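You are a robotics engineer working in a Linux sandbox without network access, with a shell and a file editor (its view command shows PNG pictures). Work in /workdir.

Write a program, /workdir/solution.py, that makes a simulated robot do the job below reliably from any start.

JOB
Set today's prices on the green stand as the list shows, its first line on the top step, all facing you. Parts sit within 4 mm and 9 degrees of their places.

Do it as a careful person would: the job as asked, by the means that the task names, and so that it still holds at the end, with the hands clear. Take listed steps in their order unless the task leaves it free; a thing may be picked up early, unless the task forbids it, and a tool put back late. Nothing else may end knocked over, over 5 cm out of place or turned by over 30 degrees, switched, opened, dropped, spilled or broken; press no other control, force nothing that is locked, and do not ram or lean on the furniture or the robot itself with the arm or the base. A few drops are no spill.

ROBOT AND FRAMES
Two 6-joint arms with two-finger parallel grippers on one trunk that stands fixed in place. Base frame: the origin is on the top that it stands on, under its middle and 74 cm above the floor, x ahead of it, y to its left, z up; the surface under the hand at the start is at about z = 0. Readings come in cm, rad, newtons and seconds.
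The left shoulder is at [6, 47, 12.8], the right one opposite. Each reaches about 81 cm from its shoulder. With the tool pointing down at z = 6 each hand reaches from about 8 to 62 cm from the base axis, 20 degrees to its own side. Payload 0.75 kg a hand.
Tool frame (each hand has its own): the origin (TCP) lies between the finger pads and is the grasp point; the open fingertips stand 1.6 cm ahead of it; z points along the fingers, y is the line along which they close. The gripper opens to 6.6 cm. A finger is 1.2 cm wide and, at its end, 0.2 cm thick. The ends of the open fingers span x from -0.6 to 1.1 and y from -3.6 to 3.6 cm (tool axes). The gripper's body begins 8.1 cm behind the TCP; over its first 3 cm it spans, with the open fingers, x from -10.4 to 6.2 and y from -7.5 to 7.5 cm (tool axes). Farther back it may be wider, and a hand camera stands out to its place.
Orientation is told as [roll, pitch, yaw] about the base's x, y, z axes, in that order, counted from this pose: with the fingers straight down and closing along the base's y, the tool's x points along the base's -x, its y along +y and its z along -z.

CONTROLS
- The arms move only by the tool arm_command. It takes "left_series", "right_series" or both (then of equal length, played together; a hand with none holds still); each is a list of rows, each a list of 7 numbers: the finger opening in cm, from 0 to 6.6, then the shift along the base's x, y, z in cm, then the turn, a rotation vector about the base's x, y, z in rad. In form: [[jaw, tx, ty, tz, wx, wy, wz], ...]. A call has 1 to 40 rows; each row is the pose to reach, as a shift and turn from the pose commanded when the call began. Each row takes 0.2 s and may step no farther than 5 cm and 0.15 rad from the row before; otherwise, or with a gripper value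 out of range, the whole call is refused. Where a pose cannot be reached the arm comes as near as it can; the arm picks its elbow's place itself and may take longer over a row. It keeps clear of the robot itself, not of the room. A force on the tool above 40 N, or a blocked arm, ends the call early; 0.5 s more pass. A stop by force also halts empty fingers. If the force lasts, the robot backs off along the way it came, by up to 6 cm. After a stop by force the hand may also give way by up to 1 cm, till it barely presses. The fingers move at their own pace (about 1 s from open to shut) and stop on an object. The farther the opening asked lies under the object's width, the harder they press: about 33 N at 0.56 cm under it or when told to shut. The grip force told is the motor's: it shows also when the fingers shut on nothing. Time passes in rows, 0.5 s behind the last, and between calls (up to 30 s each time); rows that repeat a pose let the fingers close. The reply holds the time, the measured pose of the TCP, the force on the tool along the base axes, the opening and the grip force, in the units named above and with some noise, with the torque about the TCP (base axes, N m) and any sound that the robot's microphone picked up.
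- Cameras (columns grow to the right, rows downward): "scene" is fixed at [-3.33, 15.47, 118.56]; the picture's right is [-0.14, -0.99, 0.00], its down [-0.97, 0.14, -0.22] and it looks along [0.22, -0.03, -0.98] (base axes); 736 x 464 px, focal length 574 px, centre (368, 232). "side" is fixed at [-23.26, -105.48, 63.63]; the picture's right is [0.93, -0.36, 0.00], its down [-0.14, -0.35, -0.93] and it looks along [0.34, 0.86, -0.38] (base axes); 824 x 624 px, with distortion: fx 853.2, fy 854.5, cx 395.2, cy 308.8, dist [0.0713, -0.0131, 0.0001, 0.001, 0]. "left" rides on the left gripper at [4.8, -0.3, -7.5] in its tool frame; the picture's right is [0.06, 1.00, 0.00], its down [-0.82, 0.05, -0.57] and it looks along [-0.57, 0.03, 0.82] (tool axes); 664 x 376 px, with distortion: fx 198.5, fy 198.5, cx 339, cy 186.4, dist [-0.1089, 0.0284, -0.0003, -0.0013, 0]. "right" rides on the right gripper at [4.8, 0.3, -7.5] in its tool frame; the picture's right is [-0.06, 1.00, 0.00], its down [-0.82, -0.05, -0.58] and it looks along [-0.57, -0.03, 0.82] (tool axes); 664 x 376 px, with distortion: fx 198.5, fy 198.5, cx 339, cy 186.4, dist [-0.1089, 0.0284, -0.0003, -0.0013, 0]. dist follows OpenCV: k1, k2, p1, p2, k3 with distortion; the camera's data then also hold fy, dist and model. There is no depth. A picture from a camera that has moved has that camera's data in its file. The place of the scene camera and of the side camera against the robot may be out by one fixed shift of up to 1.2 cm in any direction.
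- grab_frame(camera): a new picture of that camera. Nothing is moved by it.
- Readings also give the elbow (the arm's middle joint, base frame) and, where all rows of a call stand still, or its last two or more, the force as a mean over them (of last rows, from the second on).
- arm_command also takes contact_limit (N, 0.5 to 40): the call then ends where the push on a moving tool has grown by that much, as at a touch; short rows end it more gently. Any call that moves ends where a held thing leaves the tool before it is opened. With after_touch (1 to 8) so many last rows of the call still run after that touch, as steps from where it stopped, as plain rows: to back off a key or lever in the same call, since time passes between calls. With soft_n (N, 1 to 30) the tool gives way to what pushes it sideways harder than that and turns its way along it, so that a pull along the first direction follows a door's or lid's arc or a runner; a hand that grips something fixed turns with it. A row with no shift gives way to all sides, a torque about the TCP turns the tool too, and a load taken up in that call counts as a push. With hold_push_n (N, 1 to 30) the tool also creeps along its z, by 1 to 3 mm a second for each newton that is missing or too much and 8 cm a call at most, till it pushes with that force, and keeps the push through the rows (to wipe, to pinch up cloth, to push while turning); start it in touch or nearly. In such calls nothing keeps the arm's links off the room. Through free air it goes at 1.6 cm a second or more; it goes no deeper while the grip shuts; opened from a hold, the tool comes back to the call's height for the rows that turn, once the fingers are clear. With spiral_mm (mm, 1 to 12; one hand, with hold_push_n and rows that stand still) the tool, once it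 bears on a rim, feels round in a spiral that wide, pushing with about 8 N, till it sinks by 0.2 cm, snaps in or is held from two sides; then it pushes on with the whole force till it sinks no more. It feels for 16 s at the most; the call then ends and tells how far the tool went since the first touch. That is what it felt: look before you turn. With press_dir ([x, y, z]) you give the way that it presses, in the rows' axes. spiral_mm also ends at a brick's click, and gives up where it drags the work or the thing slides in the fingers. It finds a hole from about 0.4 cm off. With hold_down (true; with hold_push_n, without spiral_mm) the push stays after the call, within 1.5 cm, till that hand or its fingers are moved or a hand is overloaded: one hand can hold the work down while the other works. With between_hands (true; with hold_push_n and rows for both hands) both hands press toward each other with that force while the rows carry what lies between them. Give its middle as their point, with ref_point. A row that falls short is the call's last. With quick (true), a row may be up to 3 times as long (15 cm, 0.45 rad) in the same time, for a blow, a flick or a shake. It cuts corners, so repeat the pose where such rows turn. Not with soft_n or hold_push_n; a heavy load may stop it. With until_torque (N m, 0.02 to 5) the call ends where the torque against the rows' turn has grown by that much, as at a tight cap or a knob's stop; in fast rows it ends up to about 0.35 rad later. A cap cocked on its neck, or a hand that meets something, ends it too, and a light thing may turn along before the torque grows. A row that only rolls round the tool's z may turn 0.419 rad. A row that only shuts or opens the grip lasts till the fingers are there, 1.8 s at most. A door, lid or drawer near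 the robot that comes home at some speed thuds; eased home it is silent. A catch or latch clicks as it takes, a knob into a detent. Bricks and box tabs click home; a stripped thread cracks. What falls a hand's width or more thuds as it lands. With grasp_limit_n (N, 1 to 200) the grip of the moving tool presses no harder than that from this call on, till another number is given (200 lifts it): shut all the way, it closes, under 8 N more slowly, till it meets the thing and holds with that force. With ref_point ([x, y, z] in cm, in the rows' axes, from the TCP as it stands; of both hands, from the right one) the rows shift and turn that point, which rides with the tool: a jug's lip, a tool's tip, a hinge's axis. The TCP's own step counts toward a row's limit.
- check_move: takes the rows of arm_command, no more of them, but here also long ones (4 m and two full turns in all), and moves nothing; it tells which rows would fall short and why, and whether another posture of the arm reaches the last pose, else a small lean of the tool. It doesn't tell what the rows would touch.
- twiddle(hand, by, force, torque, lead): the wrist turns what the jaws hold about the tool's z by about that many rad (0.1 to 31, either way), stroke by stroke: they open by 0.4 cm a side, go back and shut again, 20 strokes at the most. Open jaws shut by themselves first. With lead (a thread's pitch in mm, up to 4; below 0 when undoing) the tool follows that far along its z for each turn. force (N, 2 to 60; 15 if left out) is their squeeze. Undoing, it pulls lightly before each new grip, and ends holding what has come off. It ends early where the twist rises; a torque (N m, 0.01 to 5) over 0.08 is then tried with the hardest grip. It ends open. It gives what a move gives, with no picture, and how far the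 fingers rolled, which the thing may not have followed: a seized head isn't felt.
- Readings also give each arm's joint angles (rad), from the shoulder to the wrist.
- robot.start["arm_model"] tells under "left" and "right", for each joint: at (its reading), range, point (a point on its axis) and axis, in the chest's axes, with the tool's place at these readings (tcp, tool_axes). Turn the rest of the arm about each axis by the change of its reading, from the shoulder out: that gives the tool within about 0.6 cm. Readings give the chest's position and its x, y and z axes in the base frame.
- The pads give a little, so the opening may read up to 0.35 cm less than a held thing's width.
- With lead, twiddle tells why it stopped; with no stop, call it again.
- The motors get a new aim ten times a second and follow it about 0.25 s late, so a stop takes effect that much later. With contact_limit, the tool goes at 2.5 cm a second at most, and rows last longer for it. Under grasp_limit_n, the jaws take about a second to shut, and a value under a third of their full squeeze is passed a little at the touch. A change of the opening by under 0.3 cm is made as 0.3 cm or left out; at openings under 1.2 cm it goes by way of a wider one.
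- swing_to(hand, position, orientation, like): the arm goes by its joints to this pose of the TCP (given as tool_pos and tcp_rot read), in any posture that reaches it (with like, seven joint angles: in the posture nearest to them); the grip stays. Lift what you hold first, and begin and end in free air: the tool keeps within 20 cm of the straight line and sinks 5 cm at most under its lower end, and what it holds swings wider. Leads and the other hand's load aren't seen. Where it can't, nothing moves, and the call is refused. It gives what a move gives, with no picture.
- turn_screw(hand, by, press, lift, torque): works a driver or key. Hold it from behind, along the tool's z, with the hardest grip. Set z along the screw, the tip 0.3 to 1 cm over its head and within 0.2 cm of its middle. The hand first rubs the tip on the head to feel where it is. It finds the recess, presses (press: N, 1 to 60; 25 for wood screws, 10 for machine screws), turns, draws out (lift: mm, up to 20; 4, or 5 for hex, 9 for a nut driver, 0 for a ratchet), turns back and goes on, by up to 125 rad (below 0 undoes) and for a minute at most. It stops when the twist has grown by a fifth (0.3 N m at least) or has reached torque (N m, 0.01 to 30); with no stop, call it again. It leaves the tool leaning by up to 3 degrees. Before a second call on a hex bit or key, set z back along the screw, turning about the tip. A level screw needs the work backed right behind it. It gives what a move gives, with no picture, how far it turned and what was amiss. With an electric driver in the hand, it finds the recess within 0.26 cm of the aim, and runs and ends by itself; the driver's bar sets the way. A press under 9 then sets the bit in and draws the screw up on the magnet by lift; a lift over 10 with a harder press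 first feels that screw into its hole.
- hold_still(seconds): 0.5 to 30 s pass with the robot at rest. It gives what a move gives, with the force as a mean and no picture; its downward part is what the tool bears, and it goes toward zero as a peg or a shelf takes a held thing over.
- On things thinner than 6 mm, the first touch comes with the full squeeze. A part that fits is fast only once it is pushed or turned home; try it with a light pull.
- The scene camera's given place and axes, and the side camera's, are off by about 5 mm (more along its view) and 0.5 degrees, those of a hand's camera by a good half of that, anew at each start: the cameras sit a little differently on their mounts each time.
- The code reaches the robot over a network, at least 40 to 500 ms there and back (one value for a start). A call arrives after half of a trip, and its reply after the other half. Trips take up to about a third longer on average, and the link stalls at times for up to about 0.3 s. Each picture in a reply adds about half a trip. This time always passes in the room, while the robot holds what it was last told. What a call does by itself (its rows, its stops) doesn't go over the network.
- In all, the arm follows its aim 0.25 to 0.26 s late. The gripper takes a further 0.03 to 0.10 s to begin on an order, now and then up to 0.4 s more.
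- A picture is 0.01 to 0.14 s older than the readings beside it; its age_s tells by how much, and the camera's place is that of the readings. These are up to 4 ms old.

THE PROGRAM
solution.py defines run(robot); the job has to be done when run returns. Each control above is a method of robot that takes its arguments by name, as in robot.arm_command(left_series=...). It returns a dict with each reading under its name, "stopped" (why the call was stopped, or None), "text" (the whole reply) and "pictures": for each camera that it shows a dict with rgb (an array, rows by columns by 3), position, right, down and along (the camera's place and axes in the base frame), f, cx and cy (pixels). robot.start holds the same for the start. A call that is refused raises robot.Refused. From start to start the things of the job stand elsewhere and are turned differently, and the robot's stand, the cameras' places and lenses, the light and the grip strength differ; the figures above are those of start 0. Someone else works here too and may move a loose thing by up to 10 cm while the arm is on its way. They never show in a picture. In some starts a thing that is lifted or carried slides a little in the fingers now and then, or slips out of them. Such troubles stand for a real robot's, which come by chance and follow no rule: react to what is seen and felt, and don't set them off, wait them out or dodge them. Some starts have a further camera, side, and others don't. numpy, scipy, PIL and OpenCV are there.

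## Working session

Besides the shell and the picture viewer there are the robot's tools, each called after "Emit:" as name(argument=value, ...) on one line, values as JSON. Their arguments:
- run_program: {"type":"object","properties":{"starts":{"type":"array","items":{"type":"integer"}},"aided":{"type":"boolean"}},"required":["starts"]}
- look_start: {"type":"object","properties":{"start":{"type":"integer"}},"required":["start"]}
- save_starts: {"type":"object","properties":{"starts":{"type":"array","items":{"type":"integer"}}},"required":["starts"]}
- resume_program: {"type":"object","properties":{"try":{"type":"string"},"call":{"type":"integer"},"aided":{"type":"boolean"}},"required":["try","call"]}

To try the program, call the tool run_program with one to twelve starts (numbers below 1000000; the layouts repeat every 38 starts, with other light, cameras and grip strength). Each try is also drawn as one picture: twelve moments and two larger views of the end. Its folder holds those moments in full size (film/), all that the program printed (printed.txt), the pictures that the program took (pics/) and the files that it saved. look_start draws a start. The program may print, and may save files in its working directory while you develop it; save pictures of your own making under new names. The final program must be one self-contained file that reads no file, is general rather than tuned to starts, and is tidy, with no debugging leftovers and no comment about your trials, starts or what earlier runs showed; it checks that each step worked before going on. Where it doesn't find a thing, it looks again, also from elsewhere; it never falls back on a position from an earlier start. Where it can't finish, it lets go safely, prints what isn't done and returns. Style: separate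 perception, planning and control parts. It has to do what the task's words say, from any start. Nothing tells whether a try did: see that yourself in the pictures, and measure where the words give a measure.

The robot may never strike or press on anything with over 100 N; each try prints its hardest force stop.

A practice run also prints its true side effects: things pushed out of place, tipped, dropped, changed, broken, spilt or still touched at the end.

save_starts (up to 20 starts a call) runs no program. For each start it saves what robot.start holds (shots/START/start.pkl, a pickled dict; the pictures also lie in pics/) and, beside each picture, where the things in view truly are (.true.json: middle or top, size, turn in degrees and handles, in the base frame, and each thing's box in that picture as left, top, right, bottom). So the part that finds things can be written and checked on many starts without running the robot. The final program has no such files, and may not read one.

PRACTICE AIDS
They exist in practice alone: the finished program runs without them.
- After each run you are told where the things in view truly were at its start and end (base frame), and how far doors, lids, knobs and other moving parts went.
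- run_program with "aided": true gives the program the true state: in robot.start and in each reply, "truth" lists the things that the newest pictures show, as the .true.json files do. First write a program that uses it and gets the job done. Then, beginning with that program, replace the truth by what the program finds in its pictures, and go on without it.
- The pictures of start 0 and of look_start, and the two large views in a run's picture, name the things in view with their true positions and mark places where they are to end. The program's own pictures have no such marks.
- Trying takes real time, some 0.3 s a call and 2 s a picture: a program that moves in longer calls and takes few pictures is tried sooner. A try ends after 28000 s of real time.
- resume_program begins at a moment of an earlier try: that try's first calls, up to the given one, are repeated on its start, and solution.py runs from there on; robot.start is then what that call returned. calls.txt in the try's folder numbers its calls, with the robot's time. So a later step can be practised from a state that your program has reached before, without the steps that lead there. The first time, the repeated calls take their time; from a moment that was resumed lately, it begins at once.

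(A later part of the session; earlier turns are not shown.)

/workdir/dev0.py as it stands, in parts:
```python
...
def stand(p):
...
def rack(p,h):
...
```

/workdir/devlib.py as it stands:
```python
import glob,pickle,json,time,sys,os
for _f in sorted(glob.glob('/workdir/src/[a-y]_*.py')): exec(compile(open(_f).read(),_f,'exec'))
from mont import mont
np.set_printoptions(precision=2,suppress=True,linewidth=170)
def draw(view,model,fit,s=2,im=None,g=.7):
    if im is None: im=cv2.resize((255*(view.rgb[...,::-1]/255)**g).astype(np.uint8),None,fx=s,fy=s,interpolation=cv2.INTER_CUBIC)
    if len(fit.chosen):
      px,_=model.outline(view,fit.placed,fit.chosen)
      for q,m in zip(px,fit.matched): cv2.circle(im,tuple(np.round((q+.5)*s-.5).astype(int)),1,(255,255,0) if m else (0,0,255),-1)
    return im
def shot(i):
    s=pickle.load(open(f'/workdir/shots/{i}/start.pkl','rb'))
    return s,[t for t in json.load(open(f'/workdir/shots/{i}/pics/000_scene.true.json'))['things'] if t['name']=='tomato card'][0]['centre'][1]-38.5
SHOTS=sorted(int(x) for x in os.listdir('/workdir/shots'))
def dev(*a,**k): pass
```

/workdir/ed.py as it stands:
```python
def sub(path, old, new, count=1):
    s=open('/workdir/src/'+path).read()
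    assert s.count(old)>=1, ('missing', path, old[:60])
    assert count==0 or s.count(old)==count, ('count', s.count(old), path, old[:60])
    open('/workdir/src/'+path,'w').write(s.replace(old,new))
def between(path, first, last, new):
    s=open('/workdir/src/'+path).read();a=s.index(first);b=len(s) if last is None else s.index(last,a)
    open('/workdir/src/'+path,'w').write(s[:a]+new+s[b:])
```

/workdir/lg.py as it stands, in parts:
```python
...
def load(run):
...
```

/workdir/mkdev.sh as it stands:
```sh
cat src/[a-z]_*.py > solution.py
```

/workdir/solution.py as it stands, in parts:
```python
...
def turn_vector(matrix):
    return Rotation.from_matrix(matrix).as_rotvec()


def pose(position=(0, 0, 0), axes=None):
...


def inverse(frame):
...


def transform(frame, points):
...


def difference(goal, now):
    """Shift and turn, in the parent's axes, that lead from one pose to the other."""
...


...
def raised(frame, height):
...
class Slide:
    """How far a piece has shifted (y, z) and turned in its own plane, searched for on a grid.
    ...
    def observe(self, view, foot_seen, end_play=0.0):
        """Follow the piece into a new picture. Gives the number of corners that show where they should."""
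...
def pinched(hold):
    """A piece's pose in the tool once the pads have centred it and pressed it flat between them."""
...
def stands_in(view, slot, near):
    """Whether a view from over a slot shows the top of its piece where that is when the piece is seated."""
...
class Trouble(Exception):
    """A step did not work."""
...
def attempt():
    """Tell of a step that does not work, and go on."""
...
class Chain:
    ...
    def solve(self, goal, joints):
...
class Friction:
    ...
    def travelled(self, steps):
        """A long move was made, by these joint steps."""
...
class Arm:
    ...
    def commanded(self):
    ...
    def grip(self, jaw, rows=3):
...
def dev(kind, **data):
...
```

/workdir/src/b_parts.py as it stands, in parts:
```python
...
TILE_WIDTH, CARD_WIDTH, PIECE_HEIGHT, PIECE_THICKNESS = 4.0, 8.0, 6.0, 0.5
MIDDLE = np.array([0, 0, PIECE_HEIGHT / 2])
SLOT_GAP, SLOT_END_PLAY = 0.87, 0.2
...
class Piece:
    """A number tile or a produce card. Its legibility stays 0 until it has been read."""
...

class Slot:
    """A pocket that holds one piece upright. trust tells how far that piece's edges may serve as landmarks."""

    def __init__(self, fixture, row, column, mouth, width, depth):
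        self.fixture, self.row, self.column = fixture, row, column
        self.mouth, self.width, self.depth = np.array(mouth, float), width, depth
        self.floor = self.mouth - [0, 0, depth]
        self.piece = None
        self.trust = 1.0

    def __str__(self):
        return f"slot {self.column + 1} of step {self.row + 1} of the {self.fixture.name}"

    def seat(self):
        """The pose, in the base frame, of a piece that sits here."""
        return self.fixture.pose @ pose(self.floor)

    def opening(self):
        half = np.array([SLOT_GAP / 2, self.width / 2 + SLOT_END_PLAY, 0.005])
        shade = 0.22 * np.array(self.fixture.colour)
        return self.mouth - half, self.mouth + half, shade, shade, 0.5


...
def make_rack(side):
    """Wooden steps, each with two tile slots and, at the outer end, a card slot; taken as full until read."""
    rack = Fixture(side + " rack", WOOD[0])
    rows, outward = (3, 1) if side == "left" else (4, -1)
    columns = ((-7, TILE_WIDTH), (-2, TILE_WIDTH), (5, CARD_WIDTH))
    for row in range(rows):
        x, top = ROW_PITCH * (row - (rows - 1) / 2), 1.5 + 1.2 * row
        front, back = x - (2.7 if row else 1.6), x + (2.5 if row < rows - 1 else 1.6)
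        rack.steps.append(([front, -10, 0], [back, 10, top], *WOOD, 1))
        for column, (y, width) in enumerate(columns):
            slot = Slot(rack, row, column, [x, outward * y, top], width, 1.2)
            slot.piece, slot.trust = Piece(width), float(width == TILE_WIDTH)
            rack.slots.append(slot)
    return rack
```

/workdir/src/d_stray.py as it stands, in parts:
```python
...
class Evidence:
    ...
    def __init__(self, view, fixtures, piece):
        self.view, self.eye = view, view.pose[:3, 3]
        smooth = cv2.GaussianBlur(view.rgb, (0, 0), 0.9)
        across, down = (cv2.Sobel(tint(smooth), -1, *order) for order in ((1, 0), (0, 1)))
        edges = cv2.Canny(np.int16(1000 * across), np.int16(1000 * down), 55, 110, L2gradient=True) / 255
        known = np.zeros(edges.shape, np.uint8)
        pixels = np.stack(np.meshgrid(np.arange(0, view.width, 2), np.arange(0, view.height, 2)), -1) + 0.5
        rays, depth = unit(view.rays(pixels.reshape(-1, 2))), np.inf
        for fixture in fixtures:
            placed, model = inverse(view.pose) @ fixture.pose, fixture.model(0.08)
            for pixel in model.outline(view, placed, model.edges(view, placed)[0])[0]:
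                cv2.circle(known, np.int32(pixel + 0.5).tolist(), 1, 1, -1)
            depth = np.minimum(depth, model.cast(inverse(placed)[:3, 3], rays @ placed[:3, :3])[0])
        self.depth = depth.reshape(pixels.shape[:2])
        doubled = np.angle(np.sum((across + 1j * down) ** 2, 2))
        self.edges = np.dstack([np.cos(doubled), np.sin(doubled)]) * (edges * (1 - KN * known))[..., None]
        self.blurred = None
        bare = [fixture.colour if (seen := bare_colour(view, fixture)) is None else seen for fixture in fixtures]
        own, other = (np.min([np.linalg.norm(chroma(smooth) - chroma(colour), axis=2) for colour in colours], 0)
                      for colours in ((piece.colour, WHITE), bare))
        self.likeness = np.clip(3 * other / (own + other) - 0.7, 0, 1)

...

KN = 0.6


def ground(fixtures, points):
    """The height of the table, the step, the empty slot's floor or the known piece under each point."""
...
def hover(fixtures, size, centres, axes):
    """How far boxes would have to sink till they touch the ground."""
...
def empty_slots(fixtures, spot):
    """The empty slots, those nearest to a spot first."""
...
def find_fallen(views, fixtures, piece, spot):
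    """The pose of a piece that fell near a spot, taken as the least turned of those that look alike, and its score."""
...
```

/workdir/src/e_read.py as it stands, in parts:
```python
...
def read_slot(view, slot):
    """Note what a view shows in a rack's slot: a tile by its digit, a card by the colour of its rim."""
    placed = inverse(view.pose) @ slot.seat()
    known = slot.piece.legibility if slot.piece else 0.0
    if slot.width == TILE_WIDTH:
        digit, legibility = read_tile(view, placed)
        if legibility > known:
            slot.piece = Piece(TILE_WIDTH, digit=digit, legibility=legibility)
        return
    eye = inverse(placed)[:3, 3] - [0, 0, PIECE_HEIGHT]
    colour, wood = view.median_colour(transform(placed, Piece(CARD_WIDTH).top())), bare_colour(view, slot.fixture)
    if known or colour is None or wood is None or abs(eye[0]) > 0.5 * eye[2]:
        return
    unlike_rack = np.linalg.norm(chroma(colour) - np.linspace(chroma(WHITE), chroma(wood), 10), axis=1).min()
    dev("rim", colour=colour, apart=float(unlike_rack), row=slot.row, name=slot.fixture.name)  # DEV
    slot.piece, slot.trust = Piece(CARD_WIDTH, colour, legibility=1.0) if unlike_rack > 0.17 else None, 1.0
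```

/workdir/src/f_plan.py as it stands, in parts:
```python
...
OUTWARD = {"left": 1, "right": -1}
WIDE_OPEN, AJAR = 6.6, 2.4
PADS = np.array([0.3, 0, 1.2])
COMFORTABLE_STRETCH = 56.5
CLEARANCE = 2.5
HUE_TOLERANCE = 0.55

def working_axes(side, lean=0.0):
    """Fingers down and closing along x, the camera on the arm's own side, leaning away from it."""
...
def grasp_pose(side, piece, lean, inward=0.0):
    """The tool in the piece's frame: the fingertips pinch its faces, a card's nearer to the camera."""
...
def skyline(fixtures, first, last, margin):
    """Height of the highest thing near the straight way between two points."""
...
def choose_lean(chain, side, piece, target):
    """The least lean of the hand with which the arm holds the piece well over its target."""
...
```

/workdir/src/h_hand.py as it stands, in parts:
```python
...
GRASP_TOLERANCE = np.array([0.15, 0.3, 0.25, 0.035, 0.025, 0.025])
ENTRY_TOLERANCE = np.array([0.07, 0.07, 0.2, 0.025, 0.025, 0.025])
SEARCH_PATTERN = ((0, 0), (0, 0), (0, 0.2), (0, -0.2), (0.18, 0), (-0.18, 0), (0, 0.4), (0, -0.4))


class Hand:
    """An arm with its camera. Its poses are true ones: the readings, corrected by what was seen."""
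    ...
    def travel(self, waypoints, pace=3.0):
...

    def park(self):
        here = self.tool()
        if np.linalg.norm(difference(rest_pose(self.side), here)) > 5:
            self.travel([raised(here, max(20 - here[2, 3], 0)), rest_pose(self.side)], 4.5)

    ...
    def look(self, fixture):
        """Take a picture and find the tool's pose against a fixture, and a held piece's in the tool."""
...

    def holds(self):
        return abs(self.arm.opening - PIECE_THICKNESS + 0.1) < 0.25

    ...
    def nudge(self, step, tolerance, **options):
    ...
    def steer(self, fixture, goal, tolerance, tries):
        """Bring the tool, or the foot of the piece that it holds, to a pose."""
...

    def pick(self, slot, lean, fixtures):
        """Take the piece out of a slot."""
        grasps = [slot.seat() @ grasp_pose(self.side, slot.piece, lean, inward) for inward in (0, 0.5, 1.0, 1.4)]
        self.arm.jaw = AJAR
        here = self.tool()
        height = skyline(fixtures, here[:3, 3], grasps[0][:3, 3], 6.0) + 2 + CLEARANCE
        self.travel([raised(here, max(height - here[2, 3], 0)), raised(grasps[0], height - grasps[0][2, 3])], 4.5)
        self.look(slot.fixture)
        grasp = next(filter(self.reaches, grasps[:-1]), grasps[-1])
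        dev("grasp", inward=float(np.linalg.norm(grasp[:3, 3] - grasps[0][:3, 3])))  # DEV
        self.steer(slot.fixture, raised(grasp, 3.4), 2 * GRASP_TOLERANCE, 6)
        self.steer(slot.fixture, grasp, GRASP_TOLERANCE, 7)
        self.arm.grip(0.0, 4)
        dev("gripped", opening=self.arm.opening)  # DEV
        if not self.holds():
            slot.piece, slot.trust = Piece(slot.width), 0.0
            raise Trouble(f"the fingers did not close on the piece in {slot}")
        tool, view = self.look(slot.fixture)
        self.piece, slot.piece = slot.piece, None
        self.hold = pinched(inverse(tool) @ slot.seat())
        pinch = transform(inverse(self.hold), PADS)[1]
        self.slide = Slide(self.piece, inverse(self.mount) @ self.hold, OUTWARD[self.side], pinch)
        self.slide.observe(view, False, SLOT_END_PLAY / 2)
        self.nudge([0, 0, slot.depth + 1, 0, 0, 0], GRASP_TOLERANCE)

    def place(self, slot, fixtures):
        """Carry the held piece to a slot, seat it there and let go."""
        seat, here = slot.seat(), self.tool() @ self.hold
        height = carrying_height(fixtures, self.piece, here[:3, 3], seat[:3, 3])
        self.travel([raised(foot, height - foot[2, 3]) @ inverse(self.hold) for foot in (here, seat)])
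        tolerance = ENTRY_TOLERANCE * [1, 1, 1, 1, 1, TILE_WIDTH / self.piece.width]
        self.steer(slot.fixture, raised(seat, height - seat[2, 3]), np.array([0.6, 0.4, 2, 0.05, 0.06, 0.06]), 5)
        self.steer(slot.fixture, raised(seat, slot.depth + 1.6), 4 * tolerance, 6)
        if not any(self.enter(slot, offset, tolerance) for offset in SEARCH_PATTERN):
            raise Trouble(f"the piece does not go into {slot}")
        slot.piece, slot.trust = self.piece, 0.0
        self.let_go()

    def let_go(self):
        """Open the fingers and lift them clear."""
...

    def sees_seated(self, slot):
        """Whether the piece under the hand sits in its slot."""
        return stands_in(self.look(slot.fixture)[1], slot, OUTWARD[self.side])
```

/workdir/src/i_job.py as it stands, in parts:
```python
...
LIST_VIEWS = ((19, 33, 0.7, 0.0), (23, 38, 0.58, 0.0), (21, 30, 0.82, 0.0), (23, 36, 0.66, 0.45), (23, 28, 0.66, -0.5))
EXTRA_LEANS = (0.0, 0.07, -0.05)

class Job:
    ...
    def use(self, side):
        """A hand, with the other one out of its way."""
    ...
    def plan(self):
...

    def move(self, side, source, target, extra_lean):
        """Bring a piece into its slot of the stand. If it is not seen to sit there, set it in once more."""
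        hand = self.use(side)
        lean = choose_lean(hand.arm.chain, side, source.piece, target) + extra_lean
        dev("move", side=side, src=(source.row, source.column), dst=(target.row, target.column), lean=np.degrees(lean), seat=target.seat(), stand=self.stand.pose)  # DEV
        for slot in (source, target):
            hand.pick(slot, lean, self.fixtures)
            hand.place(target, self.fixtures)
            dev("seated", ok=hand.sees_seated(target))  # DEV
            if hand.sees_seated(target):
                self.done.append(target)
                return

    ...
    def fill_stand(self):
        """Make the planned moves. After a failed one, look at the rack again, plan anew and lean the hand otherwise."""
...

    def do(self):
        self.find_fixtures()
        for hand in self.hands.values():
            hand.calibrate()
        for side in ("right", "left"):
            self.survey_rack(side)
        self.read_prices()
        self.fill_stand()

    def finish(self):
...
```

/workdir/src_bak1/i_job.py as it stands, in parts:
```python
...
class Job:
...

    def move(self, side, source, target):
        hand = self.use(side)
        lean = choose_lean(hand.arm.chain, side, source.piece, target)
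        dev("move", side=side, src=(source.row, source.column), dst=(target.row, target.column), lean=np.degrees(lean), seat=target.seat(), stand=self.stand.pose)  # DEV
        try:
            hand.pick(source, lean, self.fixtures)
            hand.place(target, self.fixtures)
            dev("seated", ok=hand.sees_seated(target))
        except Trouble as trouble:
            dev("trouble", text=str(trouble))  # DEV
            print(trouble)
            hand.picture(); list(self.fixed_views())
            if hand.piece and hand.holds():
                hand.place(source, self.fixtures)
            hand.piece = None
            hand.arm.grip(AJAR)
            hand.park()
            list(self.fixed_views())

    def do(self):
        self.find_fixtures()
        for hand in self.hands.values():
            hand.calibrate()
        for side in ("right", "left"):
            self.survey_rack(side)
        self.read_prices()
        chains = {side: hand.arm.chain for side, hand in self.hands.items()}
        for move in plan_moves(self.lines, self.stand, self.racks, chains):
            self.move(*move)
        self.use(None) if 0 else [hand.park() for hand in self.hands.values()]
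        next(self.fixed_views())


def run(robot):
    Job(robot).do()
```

```bash
cd /workdir && python - <<'E'
from ed import *
sub('d_stray.py','(1 - KN * known)','(1 - 0.6 * known)')
sub('d_stray.py','KN = 0.6\n\n\n','')
sub('f_plan.py','WIDE_OPEN, AJAR = 6.6, 2.4','WIDE_OPEN, AJAR = 6.6, 3.0')
between('b_parts.py','class Slot:','    def __str__','''class Slot:
    """A pocket that holds one piece upright.

    offset is the piece's pose against its seat, and trust tells how far its edges may serve as landmarks.
    """

    def __init__(self, fixture, row, column, mouth, width, depth):
        self.fixture, self.row, self.column = fixture, row, column
        self.mouth, self.width, self.depth = np.array(mouth, float), width, depth
        self.floor = self.mouth - [0, 0, depth]
        self.note(None)

    def note(self, piece, trust=0.0, offset=np.eye(4)):
        self.piece, self.trust, self.offset = piece, trust, offset

''')
sub('b_parts.py','''    def opening(self):''','''    def is_seated(self):
        away = difference(self.offset @ pose(MIDDLE), pose(MIDDLE))
        return self.piece is not None and np.all(np.abs(away) < [0.4, 0.25, 0.25, 0.06, 0.15, 0.1])

    def opening(self):''')
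sub('b_parts.py','slot.piece, slot.trust = Piece(width), float(width == TILE_WIDTH)','slot.note(Piece(width), trust=float(width == TILE_WIDTH))')
sub('e_read.py','slot.piece, slot.trust = Piece(CARD_WIDTH, colour, legibility=1.0) if unlike_rack > 0.17 else None, 1.0','slot.note(Piece(CARD_WIDTH, colour, legibility=1.0) if unlike_rack > 0.17 else None, trust=1.0)')
sub('h_hand.py','''(0, 0.4), (0, -0.4))
''','''(0, 0.4), (0, -0.4))
ROUND_VIEWS = ((0, 0.5, 11, 0.0), (8, 0.5, 9, 0.0), (5, -1, 9, 0.25), (-4, 1.5, 11, 0.0))
''')
sub('h_hand.py','''    def park(self):''','''    def hover(self, goal, fixtures):
        """Go to a pose, or over it, with the fingers above all that stands on the way."""
        here = self.tool()
        height = skyline(fixtures, here[:3, 3], goal[:3, 3], 6.0) + 2 + CLEARANCE
        self.travel([raised(tool, max(height - tool[2, 3], 0)) for tool in (here, goal)], 4.5)

    def park(self):''')
sub('h_hand.py','''    def holds(self):''','''    def look_round(self, point, lean, fixture, fixtures):
        """Views of a point near a fixture from above, from the front, from the side and from behind."""
        views = []
        for ahead, across, along, extra_lean in ROUND_VIEWS:
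            axes = working_axes(self.side, lean + extra_lean)
            with attempt():
                self.hover(pose(point - [ahead, 0, 0] - axes @ [across, 0, along], axes), fixtures)
                views.append(self.look(fixture)[1])
        return views

    def holds(self):''')
between('h_hand.py','    def pick(self','    def place(self','''    def pick(self, slot, lean, fixtures):
        """Take the piece that is at a slot, with about this lean against it."""
        standing = slot.seat() @ slot.offset
        cocked = -OUTWARD[self.side] * turn_vector(slot.offset[:3, :3])[0]
        lean = np.clip(lean + cocked, *LEAN_RANGE) - cocked
        grasps = [standing @ grasp_pose(self.side, slot.piece, lean, inward) for inward in (0, 0.5, 1.0, 1.4)]
        self.arm.jaw = AJAR
        self.hover(grasps[0], fixtures)
        self.look(slot.fixture)
        grasp = next(filter(self.reaches, grasps[:-1]), grasps[-1])
        dev("grasp", inward=float(np.linalg.norm(grasp[:3, 3] - grasps[0][:3, 3])))  # DEV
        self.steer(slot.fixture, raised(grasp, 3.4), 2 * GRASP_TOLERANCE, 6)
        self.steer(slot.fixture, grasp, GRASP_TOLERANCE, 7)
        self.arm.grip(0.0, 4)
        dev("gripped", opening=self.arm.opening)  # DEV
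        if not self.holds():
            slot.note(None)
            raise Trouble(f"the fingers did not close on the piece in {slot}")
        tool, view = self.look(slot.fixture)
        self.piece, self.hold = slot.piece, pinched(inverse(tool) @ standing)
        slot.note(None)
        pinch = transform(inverse(self.hold), PADS)[1]
        self.slide = Slide(self.piece, inverse(self.mount) @ self.hold, OUTWARD[self.side], pinch)
        self.slide.observe(view, False, SLOT_END_PLAY / 2)
        self.nudge([0, 0, slot.depth + 1, 0, 0, 0], GRASP_TOLERANCE)

''')
sub('h_hand.py','"""Carry the held piece to a slot, seat it there and let go."""','"""Carry the held piece to a slot, seat it there, let go and see that it stays."""')
sub('h_hand.py','''        slot.piece, slot.trust = self.piece, 0.0
        self.let_go()
''','''        slot.note(self.piece)
        try:
            self.let_go()
            seated = stands_in(self.look(slot.fixture)[1], slot, OUTWARD[self.side])
        except Trouble:
            seated = False
        dev("seated", ok=seated)  # DEV
        if not seated:
            slot.note(None)
            raise Trouble(f"the piece is not seen to sit in {slot}")
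''')
between('h_hand.py','\n    def sees_seated',None,'')
sub('f_plan.py','COMFORTABLE_STRETCH = 56.5\n','COMFORTABLE_STRETCH = 56.5\nLEAN_RANGE = (-0.2, 0.86)\n')
sub('i_job.py','EXTRA_LEANS = (0.0, 0.07, -0.05)','EXTRA_LEANS = (0.0, 0.0, 0.07, -0.05, 0.03)')
between('i_job.py','    def move(self','    def do(self','''    def move(self, side, source, target):
        """Bring a piece into its slot of the stand. After a failed try, go on from wherever it then is."""
        hand, piece = self.use(side), source.piece
        lean = choose_lean(hand.arm.chain, side, piece, target)
        for extra_lean in EXTRA_LEANS:
            dev("move", side=side, src=(source.row, source.column), dst=(target.row, target.column), lean=np.degrees(lean + extra_lean), seat=target.seat(), stand=self.stand.pose)  # DEV
            with attempt():
                hand.pick(source, lean + extra_lean, self.fixtures)
                hand.place(target, self.fixtures)
            if not target.piece:
                source = self.recover(hand, piece, source)
            if target.is_seated():
                self.done.append(target)
                return

    def recover(self, hand, piece, source):
        """Free the hand, putting what it still holds back into its rack. Gives the slot that the piece is at."""
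        for slot in sorted(reversed(self.racks[hand.side].slots), key=lambda slot: slot is not source):
            if hand.piece and hand.holds() and slot.piece is None and slot.width == piece.width:
                with attempt():
                    hand.place(slot, self.fixtures)
                    return slot
        spot = hand.tool()[:3, 3]
        with attempt():
            hand.let_go()
        return source if source.piece is piece else self.find_piece(hand, piece, [spot, source.seat()[:3, 3]])

    def find_piece(self, hand, piece, spots):
        """Search round these spots for a piece that has fallen or sits askew, and note it at the nearest slot."""
        for spot in (*spots, np.mean(spots, 0) + [-2, 0, 0]):
            near = empty_slots(self.fixtures, spot)[0]
            lean = max(choose_lean(hand.arm.chain, hand.side, piece, near) - 0.25, 0)
            views = hand.look_round(np.r_[spot[:2], near.floor[2]] + MIDDLE, lean, near.fixture, self.fixtures)
            if len(views) < 2:
                continue
            found, score = find_fallen(views, self.fixtures, piece, spot)
            dev("found", score=score, centre=transform(found, MIDDLE), turn=np.degrees(turn_vector(found[:3, :3])), found=found, spot=spot, piece=piece, side=hand.side, near=near.fixture.name, views=len(views), fixtures={f.name: (f.pose, [s.piece and (s.piece.width, s.piece.colour, s.trust) for s in f.slots]) for f in self.fixtures})  # DEV
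            if score > 0.6 and min(found[0, 0], found[2, 2]) > 0.7 and abs(found[2, 0]) < 0.45:
                slot = empty_slots(self.fixtures, found[:3, 3])[0]
                slot.note(piece, offset=inverse(slot.seat()) @ found)
                return slot
        raise Trouble("the lost piece is not seen standing where the fingers could take it")

''')
sub('i_job.py','''        self.fill_stand()
''','''        for move in self.plan():
            with attempt():
                self.move(*move)
''')
E
cat > exp/inject.py <<'E'

_place = Hand.place
def _dropping(hand, slot, fixtures):
    if not hasattr(Hand, "rng"): Hand.rng = np.random.default_rng(int(abs(hand.robot.start["left_tool_pos"][0]) * 1000 + abs(hand.robot.start["right_tool_pos"][1]) * 100)); Hand.dropped = []
    if hand.piece not in Hand.dropped and Hand.rng.random() < 0.55:
        Hand.dropped.append(hand.piece)
        here = hand.arm.commanded(); top = Hand.rng.uniform(0, 3); side_ = Hand.rng.normal(0, 0.3)
        rows = [[0.0, 0, side_, top, 0, 0, 0]] + [[1.3, 0, side_, top + z, 0, 0, 0] for z in (0.5, 1, 2, 4, 6, 7)] + [[0.0, 0, side_, top + 7, 0, 0, 0]] * 2
        hand.arm.note(hand.robot.arm_command(**{hand.side + "_series": rows}))
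        hand.arm.friction.travelled([hand.arm.joints - hand.arm.chain.solve(here, hand.arm.joints)])
        raise Trouble("DROP")
    _place(hand, slot, fixtures)
Hand.place = _dropping
_print = print
def print(text, *a):
    if "DROP" not in text: _print(text[:70], *a)
E
cat src/[a-z]_*.py exp/inject.py > solution.py; python -c "import solution"; sed -n '/def move/,$p' src/i_job.py | grep -v DEV | head -20
```

```text
    def move(self, side, source, target):
        """Bring a piece into its slot of the stand. After a failed try, go on from wherever it then is."""
        hand, piece = self.use(side), source.piece
        lean = choose_lean(hand.arm.chain, side, piece, target)
        for extra_lean in EXTRA_LEANS:
            with attempt():
                hand.pick(source, lean + extra_lean, self.fixtures)
                hand.place(target, self.fixtures)
            if not target.piece:
                source = self.recover(hand, piece, source)
            if target.is_seated():
                self.done.append(target)
                return

    def recover(self, hand, piece, source):
        """Free the hand, putting what it still holds back into its rack. Gives the slot that the piece is at."""
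        for slot in sorted(reversed(self.racks[hand.side].slots), key=lambda slot: slot is not source):
            if hand.piece and hand.holds() and slot.piece is None and slot.width == piece.width:
                with attempt():
                    hand.place(slot, self.fixtures)
```

```bash
cd /workdir && python - <<'E'
from ed import *
sub('i_job.py','            if not target.piece:\n','            if not target.is_seated():\n')
E
cat src/[a-z]_*.py exp/inject.py > solution.py; python -c "import solution"
```

```text
(no output)
```

Emit:
run_program(starts=[37,49,69,77], aided=true)

```text
start 37: the program ran to its end; ended at 1650 s after 948 calls; force stops 0; side effects: none; picture: runs/014_start37/film.png
truly, at the start (base frame, cm): tomato card middle [26.2, 38.5, 5.7], turned -90.0 degrees; number one tile middle [21.0, 31.5, 4.5], turned -90.0 degrees; number two tile middle [15.8, -16.5, 3.3], turned -90.0 degrees; number five tile middle [21.0, 26.5, 4.5], turned -90.0 degrees; aubergine card middle [26.2, -28.5, 5.7], turned -90.0 degrees; number one tile middle [21.0, -16.5, 4.5], turned -90.0 degrees; number four tile middle [15.8, 31.5, 3.3], turned -90.0 degrees; number zero tile middle [15.8, 26.5, 3.3], turned -90.0 degrees; carrot card middle [21.0, 38.5, 4.5], turned -90.0 degrees; number zero tile middle [15.8, -21.5, 3.3], turned -90.0 degrees; number seven tile middle [31.4, -21.5, 6.9], turned -90.0 degrees; number five tile middle [26.2, -16.5, 5.7], turned -90.0 degrees; lime card middle [21.0, -28.5, 4.5], turned -90.0 degrees; number zero tile middle [26.2, -21.5, 5.7], turned -90.0 degrees; number eight tile middle [26.2, 31.5, 5.7], turned -90.0 degrees; number zero tile middle [31.4, -16.5, 6.9], turned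 -90.0 degrees
truly, at the end (base frame, cm): tomato card middle [31.8, 13.5, 10.0], turned -90.0 degrees; number one tile middle [22.3, 29.2, 3.5], turned 180.0 degrees; number two tile middle [31.8, 0.0, 10.0], turned -90.0 degrees; number five tile middle [21.3, -5.2, 5.6], turned -90.0 degrees; aubergine card middle [26.6, 13.6, 7.8], turned -90.0 degrees; number one tile middle [19.1, -15.1, 2.9], turned -89.0 degrees; number four tile middle [26.6, -0.1, 7.8], turned -90.0 degrees; number zero tile middle [21.5, 5.6, 5.6], turned -90.0 degrees; carrot card middle [21.4, 13.6, 5.6], turned -90.0 degrees; number zero tile middle [16.2, -5.3, 3.4], turned -90.0 degrees; number seven tile middle [31.2, -21.5, 6.9], turned -90.0 degrees; number five tile middle [26.6, -16.6, 5.7], turned -90.0 degrees; lime card middle [15.4, -28.5, 1.7], turned -90.0 degrees; number zero tile middle [16.2, 5.5, 3.4], turned -90.0 degrees; number eight tile middle [16.2, -0.1, 3.4], turned -90.0 degrees; number zero tile middle [26.5, -5.4, 7.8], turned -90.0 degrees
A step failed: the lost piece is not seen standing where the fingers c
A step failed: the lost piece is not seen standing where the fingers c
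A step failed: the left arm was stopped: stopped in row 12 (left hand)
A step failed: the piece does not go into slot 1 of step 3 of the gree
A step failed: the piece is not seen to sit in slot 3 of step 3 of the
A step failed: the right camera does not find the right rack.
A step failed: the lost piece is not seen standing where the fingers c
A step failed: the right camera does not find the right rack.
A step failed: the right camera does not find the right rack.
A step failed: the lost piece is not seen standing where the fingers c
A step failed: the lost piece is not seen standing where the fingers c
Not done: slot 1 of step 1 of the green stand is empty.
Not done: slot 3 of step 2 of the green stand is empty.
Not done: slot 2 of step 3 of the green stand is empty.
Not done: slot 2 of step 4 of the green stand is empty.
Not done: slot 4 of step 4 of the green stand is empty.
cpu 180

start 49: the program ran to its end; ended at 962 s after 653 calls; force stops 0; side effects: none; picture: runs/014_start49/film.png
truly, at the start (base frame, cm): tomato card middle [26.2, 33.5, 5.7], turned -90.0 degrees; number one tile middle [21.0, 26.5, 4.5], turned -90.0 degrees; number two tile middle [15.8, -21.5, 3.3], turned -90.0 degrees; number five tile middle [21.0, 21.5, 4.5], turned -90.0 degrees; aubergine card middle [26.2, -33.5, 5.7], turned -90.0 degrees; number one tile middle [21.0, -21.5, 4.5], turned -90.0 degrees; number four tile middle [15.8, 26.5, 3.3], turned -90.0 degrees; number zero tile middle [15.8, 21.5, 3.3], turned -90.0 degrees; carrot card middle [21.0, 33.5, 4.5], turned -90.0 degrees; number zero tile middle [15.8, -26.5, 3.3], turned -90.0 degrees; number seven tile middle [31.4, -26.5, 6.9], turned -90.0 degrees; number five tile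 middle [26.2, -21.5, 5.7], turned -90.0 degrees; lime card middle [21.0, -33.5, 4.5], turned -90.0 degrees; number zero tile middle [26.2, -26.5, 5.7], turned -90.0 degrees; number eight tile middle [26.2, 26.5, 5.7], turned -90.0 degrees; number zero tile middle [31.4, -21.5, 6.9], turned -90.0 degrees
truly, at the end (base frame, cm): tomato card middle [21.4, 34.3, 3.5], turned -90.0 degrees; number one tile middle [20.9, 22.4, 4.3], turned 90.0 degrees; number two tile middle [31.8, -5.2, 10.0], turned -90.0 degrees; number five tile middle [21.4, -10.2, 5.6], turned -90.0 degrees; aubergine card middle [26.6, 8.6, 7.8], turned -90.0 degrees; number one tile middle [26.6, 0.5, 7.8], turned -90.0 degrees; number four tile middle [26.6, -5.1, 7.8], turned -90.0 degrees; number zero tile middle [21.4, 0.5, 5.6], turned -90.0 degrees; carrot card middle [21.4, 8.5, 5.6], turned -90.0 degrees; number zero tile middle [16.2, -10.3, 3.4], turned -90.0 degrees; number seven tile middle [21.4, -5.1, 5.6], turned -90.0 degrees; number five tile middle [31.7, -10.3, 10.0], turned -90.0 degrees; lime card middle [16.2, 8.6, 3.4], turned -90.0 degrees; number zero tile middle [16.3, 0.5, 3.4], turned -90.0 degrees; number eight tile middle [16.1, -5.0, 3.4], turned -90.0 degrees; number zero tile middle [26.7, -10.4, 7.8], turned -90.0 degrees
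A step failed: the lost piece is not seen standing where the fingers c
A step failed: the lost piece is not seen standing where the fingers c
Not done: slot 1 of step 4 of the green stand is empty.
Not done: slot 2 of step 4 of the green stand is empty.
cpu 100

start 69: the program ran to its end; ended at 1071 s after 649 calls; force stops 0; side effects: none; picture: runs/014_start69/film.png
truly, at the start (base frame, cm): tomato card middle [26.2, 28.5, 5.7], turned -90.0 degrees; number one tile middle [21.0, 21.5, 4.5], turned -90.0 degrees; number two tile middle [15.8, -26.5, 3.3], turned -90.0 degrees; number five tile middle [21.0, 16.5, 4.5], turned -90.0 degrees; aubergine card middle [26.2, -38.5, 5.7], turned -90.0 degrees; number one tile middle [21.0, -26.5, 4.5], turned -90.0 degrees; number four tile middle [15.8, 21.5, 3.3], turned -90.0 degrees; number zero tile middle [15.8, 16.5, 3.3], turned -90.0 degrees; carrot card middle [21.0, 28.5, 4.5], turned -90.0 degrees; number zero tile middle [15.8, -31.5, 3.3], turned -90.0 degrees; number seven tile middle [31.4, -31.5, 6.9], turned -90.0 degrees; number five tile middle [26.2, -26.5, 5.7], turned -90.0 degrees; lime card middle [21.0, -38.5, 4.5], turned -90.0 degrees; number zero tile middle [26.2, -31.5, 5.7], turned -90.0 degrees; number eight tile middle [26.2, 21.5, 5.7], turned -90.0 degrees; number zero tile middle [31.4, -26.5, 6.9], turned -90.0 degrees
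truly, at the end (base frame, cm): tomato card middle [20.1, 28.3, 2.9], turned -90.0 degrees; number one tile middle [15.3, 23.1, 1.7], turned -89.0 degrees; number two tile middle [31.8, -10.1, 10.0], turned -90.0 degrees; number five tile middle [21.5, 11.3, 0.6], turned 92.0 degrees; aubergine card middle [26.6, 3.4, 7.8], turned -90.0 degrees; number one tile middle [31.8, -4.5, 10.0], turned -90.0 degrees; number four tile middle [26.6, -10.2, 7.8], turned -90.0 degrees; number zero tile middle [16.1, 12.0, 1.2], turned 180.0 degrees; carrot card middle [21.4, 3.5, 5.6], turned -90.0 degrees; number zero tile middle [16.1, -15.3, 3.4], turned -90.0 degrees; number seven tile middle [21.4, -10.1, 5.6], turned -90.0 degrees; number five tile middle [26.2, -26.4, 5.7], turned -90.0 degrees; lime card middle [16.2, 3.5, 3.4], turned -90.0 degrees; number zero tile middle [26.2, -32.0, 5.4], turned -90.0 degrees; number eight tile middle [16.2, -10.0, 3.4], turned -90.0 degrees; number zero tile middle [21.4, -4.6, 5.6], turned -90.0 degrees
A step failed: the lost piece is not seen standing where the fingers c
A step failed: the lost piece is not seen standing where the fingers c
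A step failed: the lost piece is not seen standing where the fingers c
A step failed: the lost piece is not seen standing where the fingers c
A step failed: the lost piece is not seen standing where the fingers c
A step failed: the lost piece is not seen standing where the fingers c
Not done: slot 2 of step 1 of the green stand is empty.
Not done: slot 4 of step 2 of the green stand is empty.
Not done: slot 2 of step 3 of the green stand is empty.
Not done: slot 4 of step 3 of the green stand is empty.
Not done: slot 1 of step 4 of the green stand is empty.
Not done: slot 4 of step 4 of the green stand is empty.
cpu 164

start 77: the program ran to its end; ended at 1083 s after 744 calls; force stops 4, the hardest at 47 N; side effects: none; picture: runs/014_start77/film.png
truly, at the start (base frame, cm): tomato card middle [26.2, 43.5, 5.7], turned -90.0 degrees; number one tile middle [21.0, 36.5, 4.5], turned -90.0 degrees; number two tile middle [15.8, -11.5, 3.3], turned -90.0 degrees; number five tile middle [21.0, 31.5, 4.5], turned -90.0 degrees; aubergine card middle [26.2, -23.5, 5.7], turned -90.0 degrees; number one tile middle [21.0, -11.5, 4.5], turned -90.0 degrees; number four tile middle [15.8, 36.5, 3.3], turned -90.0 degrees; number zero tile middle [15.8, 31.5, 3.3], turned -90.0 degrees; carrot card middle [21.0, 43.5, 4.5], turned -90.0 degrees; number zero tile middle [15.8, -16.5, 3.3], turned -90.0 degrees; number seven tile middle [31.4, -16.5, 6.9], turned -90.0 degrees; number five tile middle [26.2, -11.5, 5.7], turned -90.0 degrees; lime card middle [21.0, -23.5, 4.5], turned -90.0 degrees; number zero tile middle [26.2, -16.5, 5.7], turned -90.0 degrees; number eight tile middle [26.2, 36.5, 5.7], turned -90.0 degrees; number zero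 tile middle [31.4, -11.5, 6.9], turned -90.0 degrees
truly, at the end (base frame, cm): tomato card middle [31.8, 18.5, 10.0], turned -90.0 degrees; number one tile middle [20.6, 36.6, 4.5], turned -90.0 degrees; number two tile middle [12.9, -8.2, 1.2], turned -159.0 degrees; number five tile middle [31.9, -0.3, 10.0], turned -90.0 degrees; aubergine card middle [26.6, 18.6, 7.8], turned -90.0 degrees; number one tile middle [26.8, 10.5, 7.8], turned -90.0 degrees; number four tile middle [26.6, 5.0, 7.8], turned -90.0 degrees; number zero tile middle [21.4, 10.6, 5.6], turned -90.0 degrees; carrot card middle [21.4, 18.6, 5.6], turned -90.0 degrees; number zero tile middle [16.1, -0.3, 3.4], turned -90.0 degrees; number seven tile middle [21.3, 4.9, 5.6], turned -90.0 degrees; number five tile middle [26.2, -11.0, 5.4], turned -92.0 degrees; lime card middle [16.2, 18.5, 3.4], turned -90.0 degrees; number zero tile middle [16.1, 10.5, 3.4], turned -90.0 degrees; number eight tile middle [16.3, 4.9, 3.4], turned -90.0 degrees; number zero tile middle [29.4, -11.0, 5.3], turned -172.0 degrees
A step failed: the lost piece is not seen standing where the fingers c
A step failed: the right arm was stopped: stopped in row 4 (right hand
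A step failed: the right arm was stopped: stopped in row 6 (right hand
A step failed: the right arm was stopped: stopped in row 5 (right hand
A step failed: the right arm was stopped: stopped in row 5 (right hand
A step failed: the lost piece is not seen standing where the fingers c
A step failed: the lost piece is not seen standing where the fingers c
Not done: slot 4 of step 2 of the green stand is empty.
Not done: slot 4 of step 3 of the green stand is empty.
Not done: slot 2 of step 4 of the green stand is empty.
Not done: slot 3 of step 4 of the green stand is empty.
cpu 149
```

```bash
cd /workdir && sh mkdev.sh && cat > fnd.py <<'E'
"""found events vs truth -> v/found.pkl"""
from lg import *
out=[]
for r in sys.argv[1:]:
 for d in sorted(glob.glob(f'/workdir/runs/{r}*')):
  L=load(os.path.basename(d));sh=[t for t in L[0][1]['reply']['truth'] if t['name']=='tomato card'][0]['centre'][1]-38.5;TP={'green stand':[24,5+sh,0],'left rack':[21,33.5+sh,0],'right rack':[23.6,-23.5+sh,0]}
  looks=[];print('\n==',os.path.basename(d),end='');new=True
  for i,(k,e) in enumerate(L):
    if k=='grab_frame': tr=[t for t in e['reply'].get('truth',[]) if 'centre' in t]
    if k=='look': looks.append((i,e['pic'],e['tool']@e['mount'],e['mount'],e['fit']['count'],e['fit']['share'],tr,e['opening'],e['name']))
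    if k=='move':
        if 'mv' in dir() and mv['dst']!=e['dst']: new=True
        mv=e;nm=None
    if k=='found':
        W=pose(TP[e['near']])@inverse(e['fixtures'][e['near']][0]);Q=W@e['found'];c=transform(Q,MIDDLE);V=[l for l in looks[-8:] if l[5]>=.45][-e['views']:];T=[t for l in V for t in l[6]];p=e['piece']
        nm=['lime','carrot','aubergine','tomato'][mv['dst'][0]] if p['width']==8 else 'zero one two three four five six seven eight'.split()[p['digit']]
        t=min([t for t in T if nm in t['name']],key=lambda t:np.linalg.norm((t['centre']-transform(W,e['spot']))[:2])-8*(t['tilt']>15),default=None)
        out.append(dict(key=f"{os.path.basename(d)}:{i}",e={a:b for a,b in e.items() if a!='pic'},views=V,t=t,truth=T,W=W))
        if new: print('\n',i,mv['side'][0],mv['src'],nm,t and 't%d'%t['tilt'],end=': ');new=False
        print('%.2f'%e['score'],t and '(%.1f %.1f %.1f t%.0f)'%(*(c-t['centre']),np.degrees(np.arccos(Q[2,2]))),end=' ')
    if k=='trouble' and e['text']!='DROP': print('!%d'%i,e['text'][4:18],e['text'][45:75] if 'stopped' in e['text'] else '',end=' ')
pickle.dump(out,open('v/found.pkl','wb'))
E
python fnd.py 014
```

```text
== 014_start37
 93 r (1, 2) lime t90: 0.88 (-0.1 -0.0 0.1 t83) 0.89 (0.0 -0.0 0.2 t84) 0.90 (0.1 -0.0 0.1 t86) !120 lost piece is   
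 162 r (2, 1) zero t10: 0.77 (0.0 0.0 0.1 t10) 
 299 l (2, 1) eight t10: 0.82 (-0.0 -0.0 0.1 t10) 
 440 r (0, 1) zero t10: 0.80 (0.0 -0.0 0.0 t10) 
 568 l (1, 0) five t10: 0.81 (0.0 0.0 0.1 t9) 
 712 r (3, 1) seven t4: 0.70 (3.3 2.1 -4.9 t81) 0.72 (3.1 -1.0 -4.3 t74) 0.75 (3.4 -0.5 -4.4 t74) !739 lost piece is   !766 left arm was s left hand): the held thing lef 
 782 l (0, 0) zero t0: 0.87 (2.9 8.3 1.5 t1) 
 996 r (2, 2) aubergine t0: 0.64 (0.0 -0.1 1.3 t2) !1532 piece does not  !1588 piece is not s  0.63 (-0.0 -0.0 1.1 t9) !1752 right camera d  
 1756 r (1, 0) one t90: 0.99 (0.2 -0.1 0.3 t84) 0.91 (0.2 -0.1 0.1 t84) 0.94 (0.1 -0.1 0.3 t82) !1783 lost piece is   
 1826 l (0, 1) four t5: 0.70 (0.1 0.0 0.0 t5) !2091 right camera d  !2108 right camera d  
 2233 r (2, 0) five t10: 0.91 (-7.4 1.4 -2.7 t87) 0.91 (-7.5 1.4 -2.6 t89) 0.89 (-7.5 1.4 -2.7 t90) !2260 lost piece is   
 2303 l (1, 1) one t90: 0.90 (0.0 0.1 0.2 t88) 0.89 (-0.0 0.1 0.2 t87) 0.90 (-0.0 0.1 0.2 t87) !2330 lost piece is   
 2372 l (2, 2) tomato t10: 0.64 (-0.1 -0.1 1.0 t12) 
== 014_start49
 93 r (1, 2) lime t0: 0.68 (0.0 -0.0 1.1 t4) 
 324 r (2, 1) zero t1: 0.77 (-0.1 -0.0 0.1 t2) 
 669 l (0, 0) zero t20: 0.87 (-0.1 0.2 0.1 t22) 
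 1269 r (3, 0) zero t10: 0.81 (-0.0 0.1 0.1 t10) 
 1392 l (1, 1) one t106: 0.73 (0.1 -0.0 0.3 t78) 0.75 (0.1 -0.0 0.3 t80) 0.77 (0.0 -0.0 0.1 t75) !1419 lost piece is   
 1562 l (2, 2) tomato t103: 0.99 (0.0 0.0 0.2 t75) 0.98 (0.0 0.0 0.1 t76) 0.98 (0.0 0.0 0.1 t76) !1589 lost piece is   
 1632 r (2, 0) five t10: 0.75 (-0.0 0.0 0.2 t9) 
== 014_start69
 235 r (1, 2) lime t0: 0.64 (-0.0 0.0 1.1 t4) 
 384 l (0, 0) zero t108: 0.82 (0.0 0.0 0.2 t75) 0.80 (0.0 -0.2 0.6 t86) 0.81 (0.0 -0.1 0.6 t92) !411 lost piece is   
 542 l (1, 0) five t97: 0.79 (-5.4 0.7 0.7 t75) 0.80 (-5.4 0.6 0.6 t74) 0.79 (-5.4 0.6 0.6 t74) !569 lost piece is   
 872 l (0, 1) four t10: 0.81 (0.0 -0.0 0.0 t9) 
 1074 l (1, 1) one t90: 0.91 (0.0 0.0 0.2 t85) 0.91 (0.1 -0.0 0.2 t86) 0.95 (-0.0 -0.0 0.2 t86) !1101 lost piece is   
 1144 r (2, 1) zero t75: 0.83 (-0.0 0.1 -0.0 t75) 0.83 (0.0 0.1 -0.0 t75) 0.84 (-0.0 0.1 0.0 t74) !1171 lost piece is   
 1213 r (1, 0) one t1: 0.87 (5.2 -5.5 1.0 t75) 0.82 (5.2 -5.5 1.0 t75) 0.79 (-0.0 0.1 0.1 t2) 
 1367 l (2, 2) tomato t90: 0.88 (-0.0 0.1 0.1 t90) 0.89 (-0.0 0.1 0.1 t90) 0.88 (-0.0 0.1 0.1 t89) !1394 lost piece is   
 1522 r (2, 0) five t1: 0.80 (-0.0 -5.6 -0.2 t75) 0.83 (-0.1 -5.6 -0.1 t75) 0.88 (-0.0 -5.6 -0.2 t74) !1549 lost piece is   
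== 014_start77
 88 r (1, 2) lime t10: 0.66 (-0.0 0.1 1.1 t10) 
 329 r (0, 1) zero t0: 0.78 (-0.0 -0.1 0.0 t1) 
 452 l (2, 1) eight t0: 0.83 (-0.0 -0.0 0.1 t2) 
 581 r (3, 1) seven t10: 0.82 (0.0 0.0 0.0 t9) 
 726 r (2, 0) five t75: 0.86 (0.0 -0.0 0.0 t74) 0.86 (0.0 -0.0 -0.0 t74) 0.89 (0.0 -0.0 0.0 t73) !753 lost piece is   
 876 l (1, 2) carrot t0: 0.68 (0.2 -0.1 1.0 t3) 
 1197 r (3, 0) zero t72: 0.90 (-0.0 -0.0 0.0 t74) 0.63 (2.3 -1.7 -4.4 t77) 0.60 (2.5 -0.6 -3.2 t35) !1243 right arm was  right hand): the force on the  !1266 right arm was  right hand): the force on the  !1290 right arm was  right hand): the force on the  !1339 right arm was  right hand): the force on the  
 1387 l (0, 1) four t0: 0.82 (-0.0 0.0 0.0 t1) 
 1522 r (0, 0) two t97: 0.95 (-0.0 -0.0 0.1 t83) 0.97 (0.0 -0.0 0.0 t84) 0.98 (-0.0 -0.0 0.0 t85) !1549 lost piece is   
 1592 l (1, 0) five t10: 0.84 (-0.0 0.0 0.1 t10) 
 1719 l (1, 1) one t10: 0.75 (-8.4 6.7 -1.2 t56) 0.72 (-8.7 6.8 -2.5 t81) 0.71 (-9.5 6.3 -2.3 t89) !1746 lost piece is   
```

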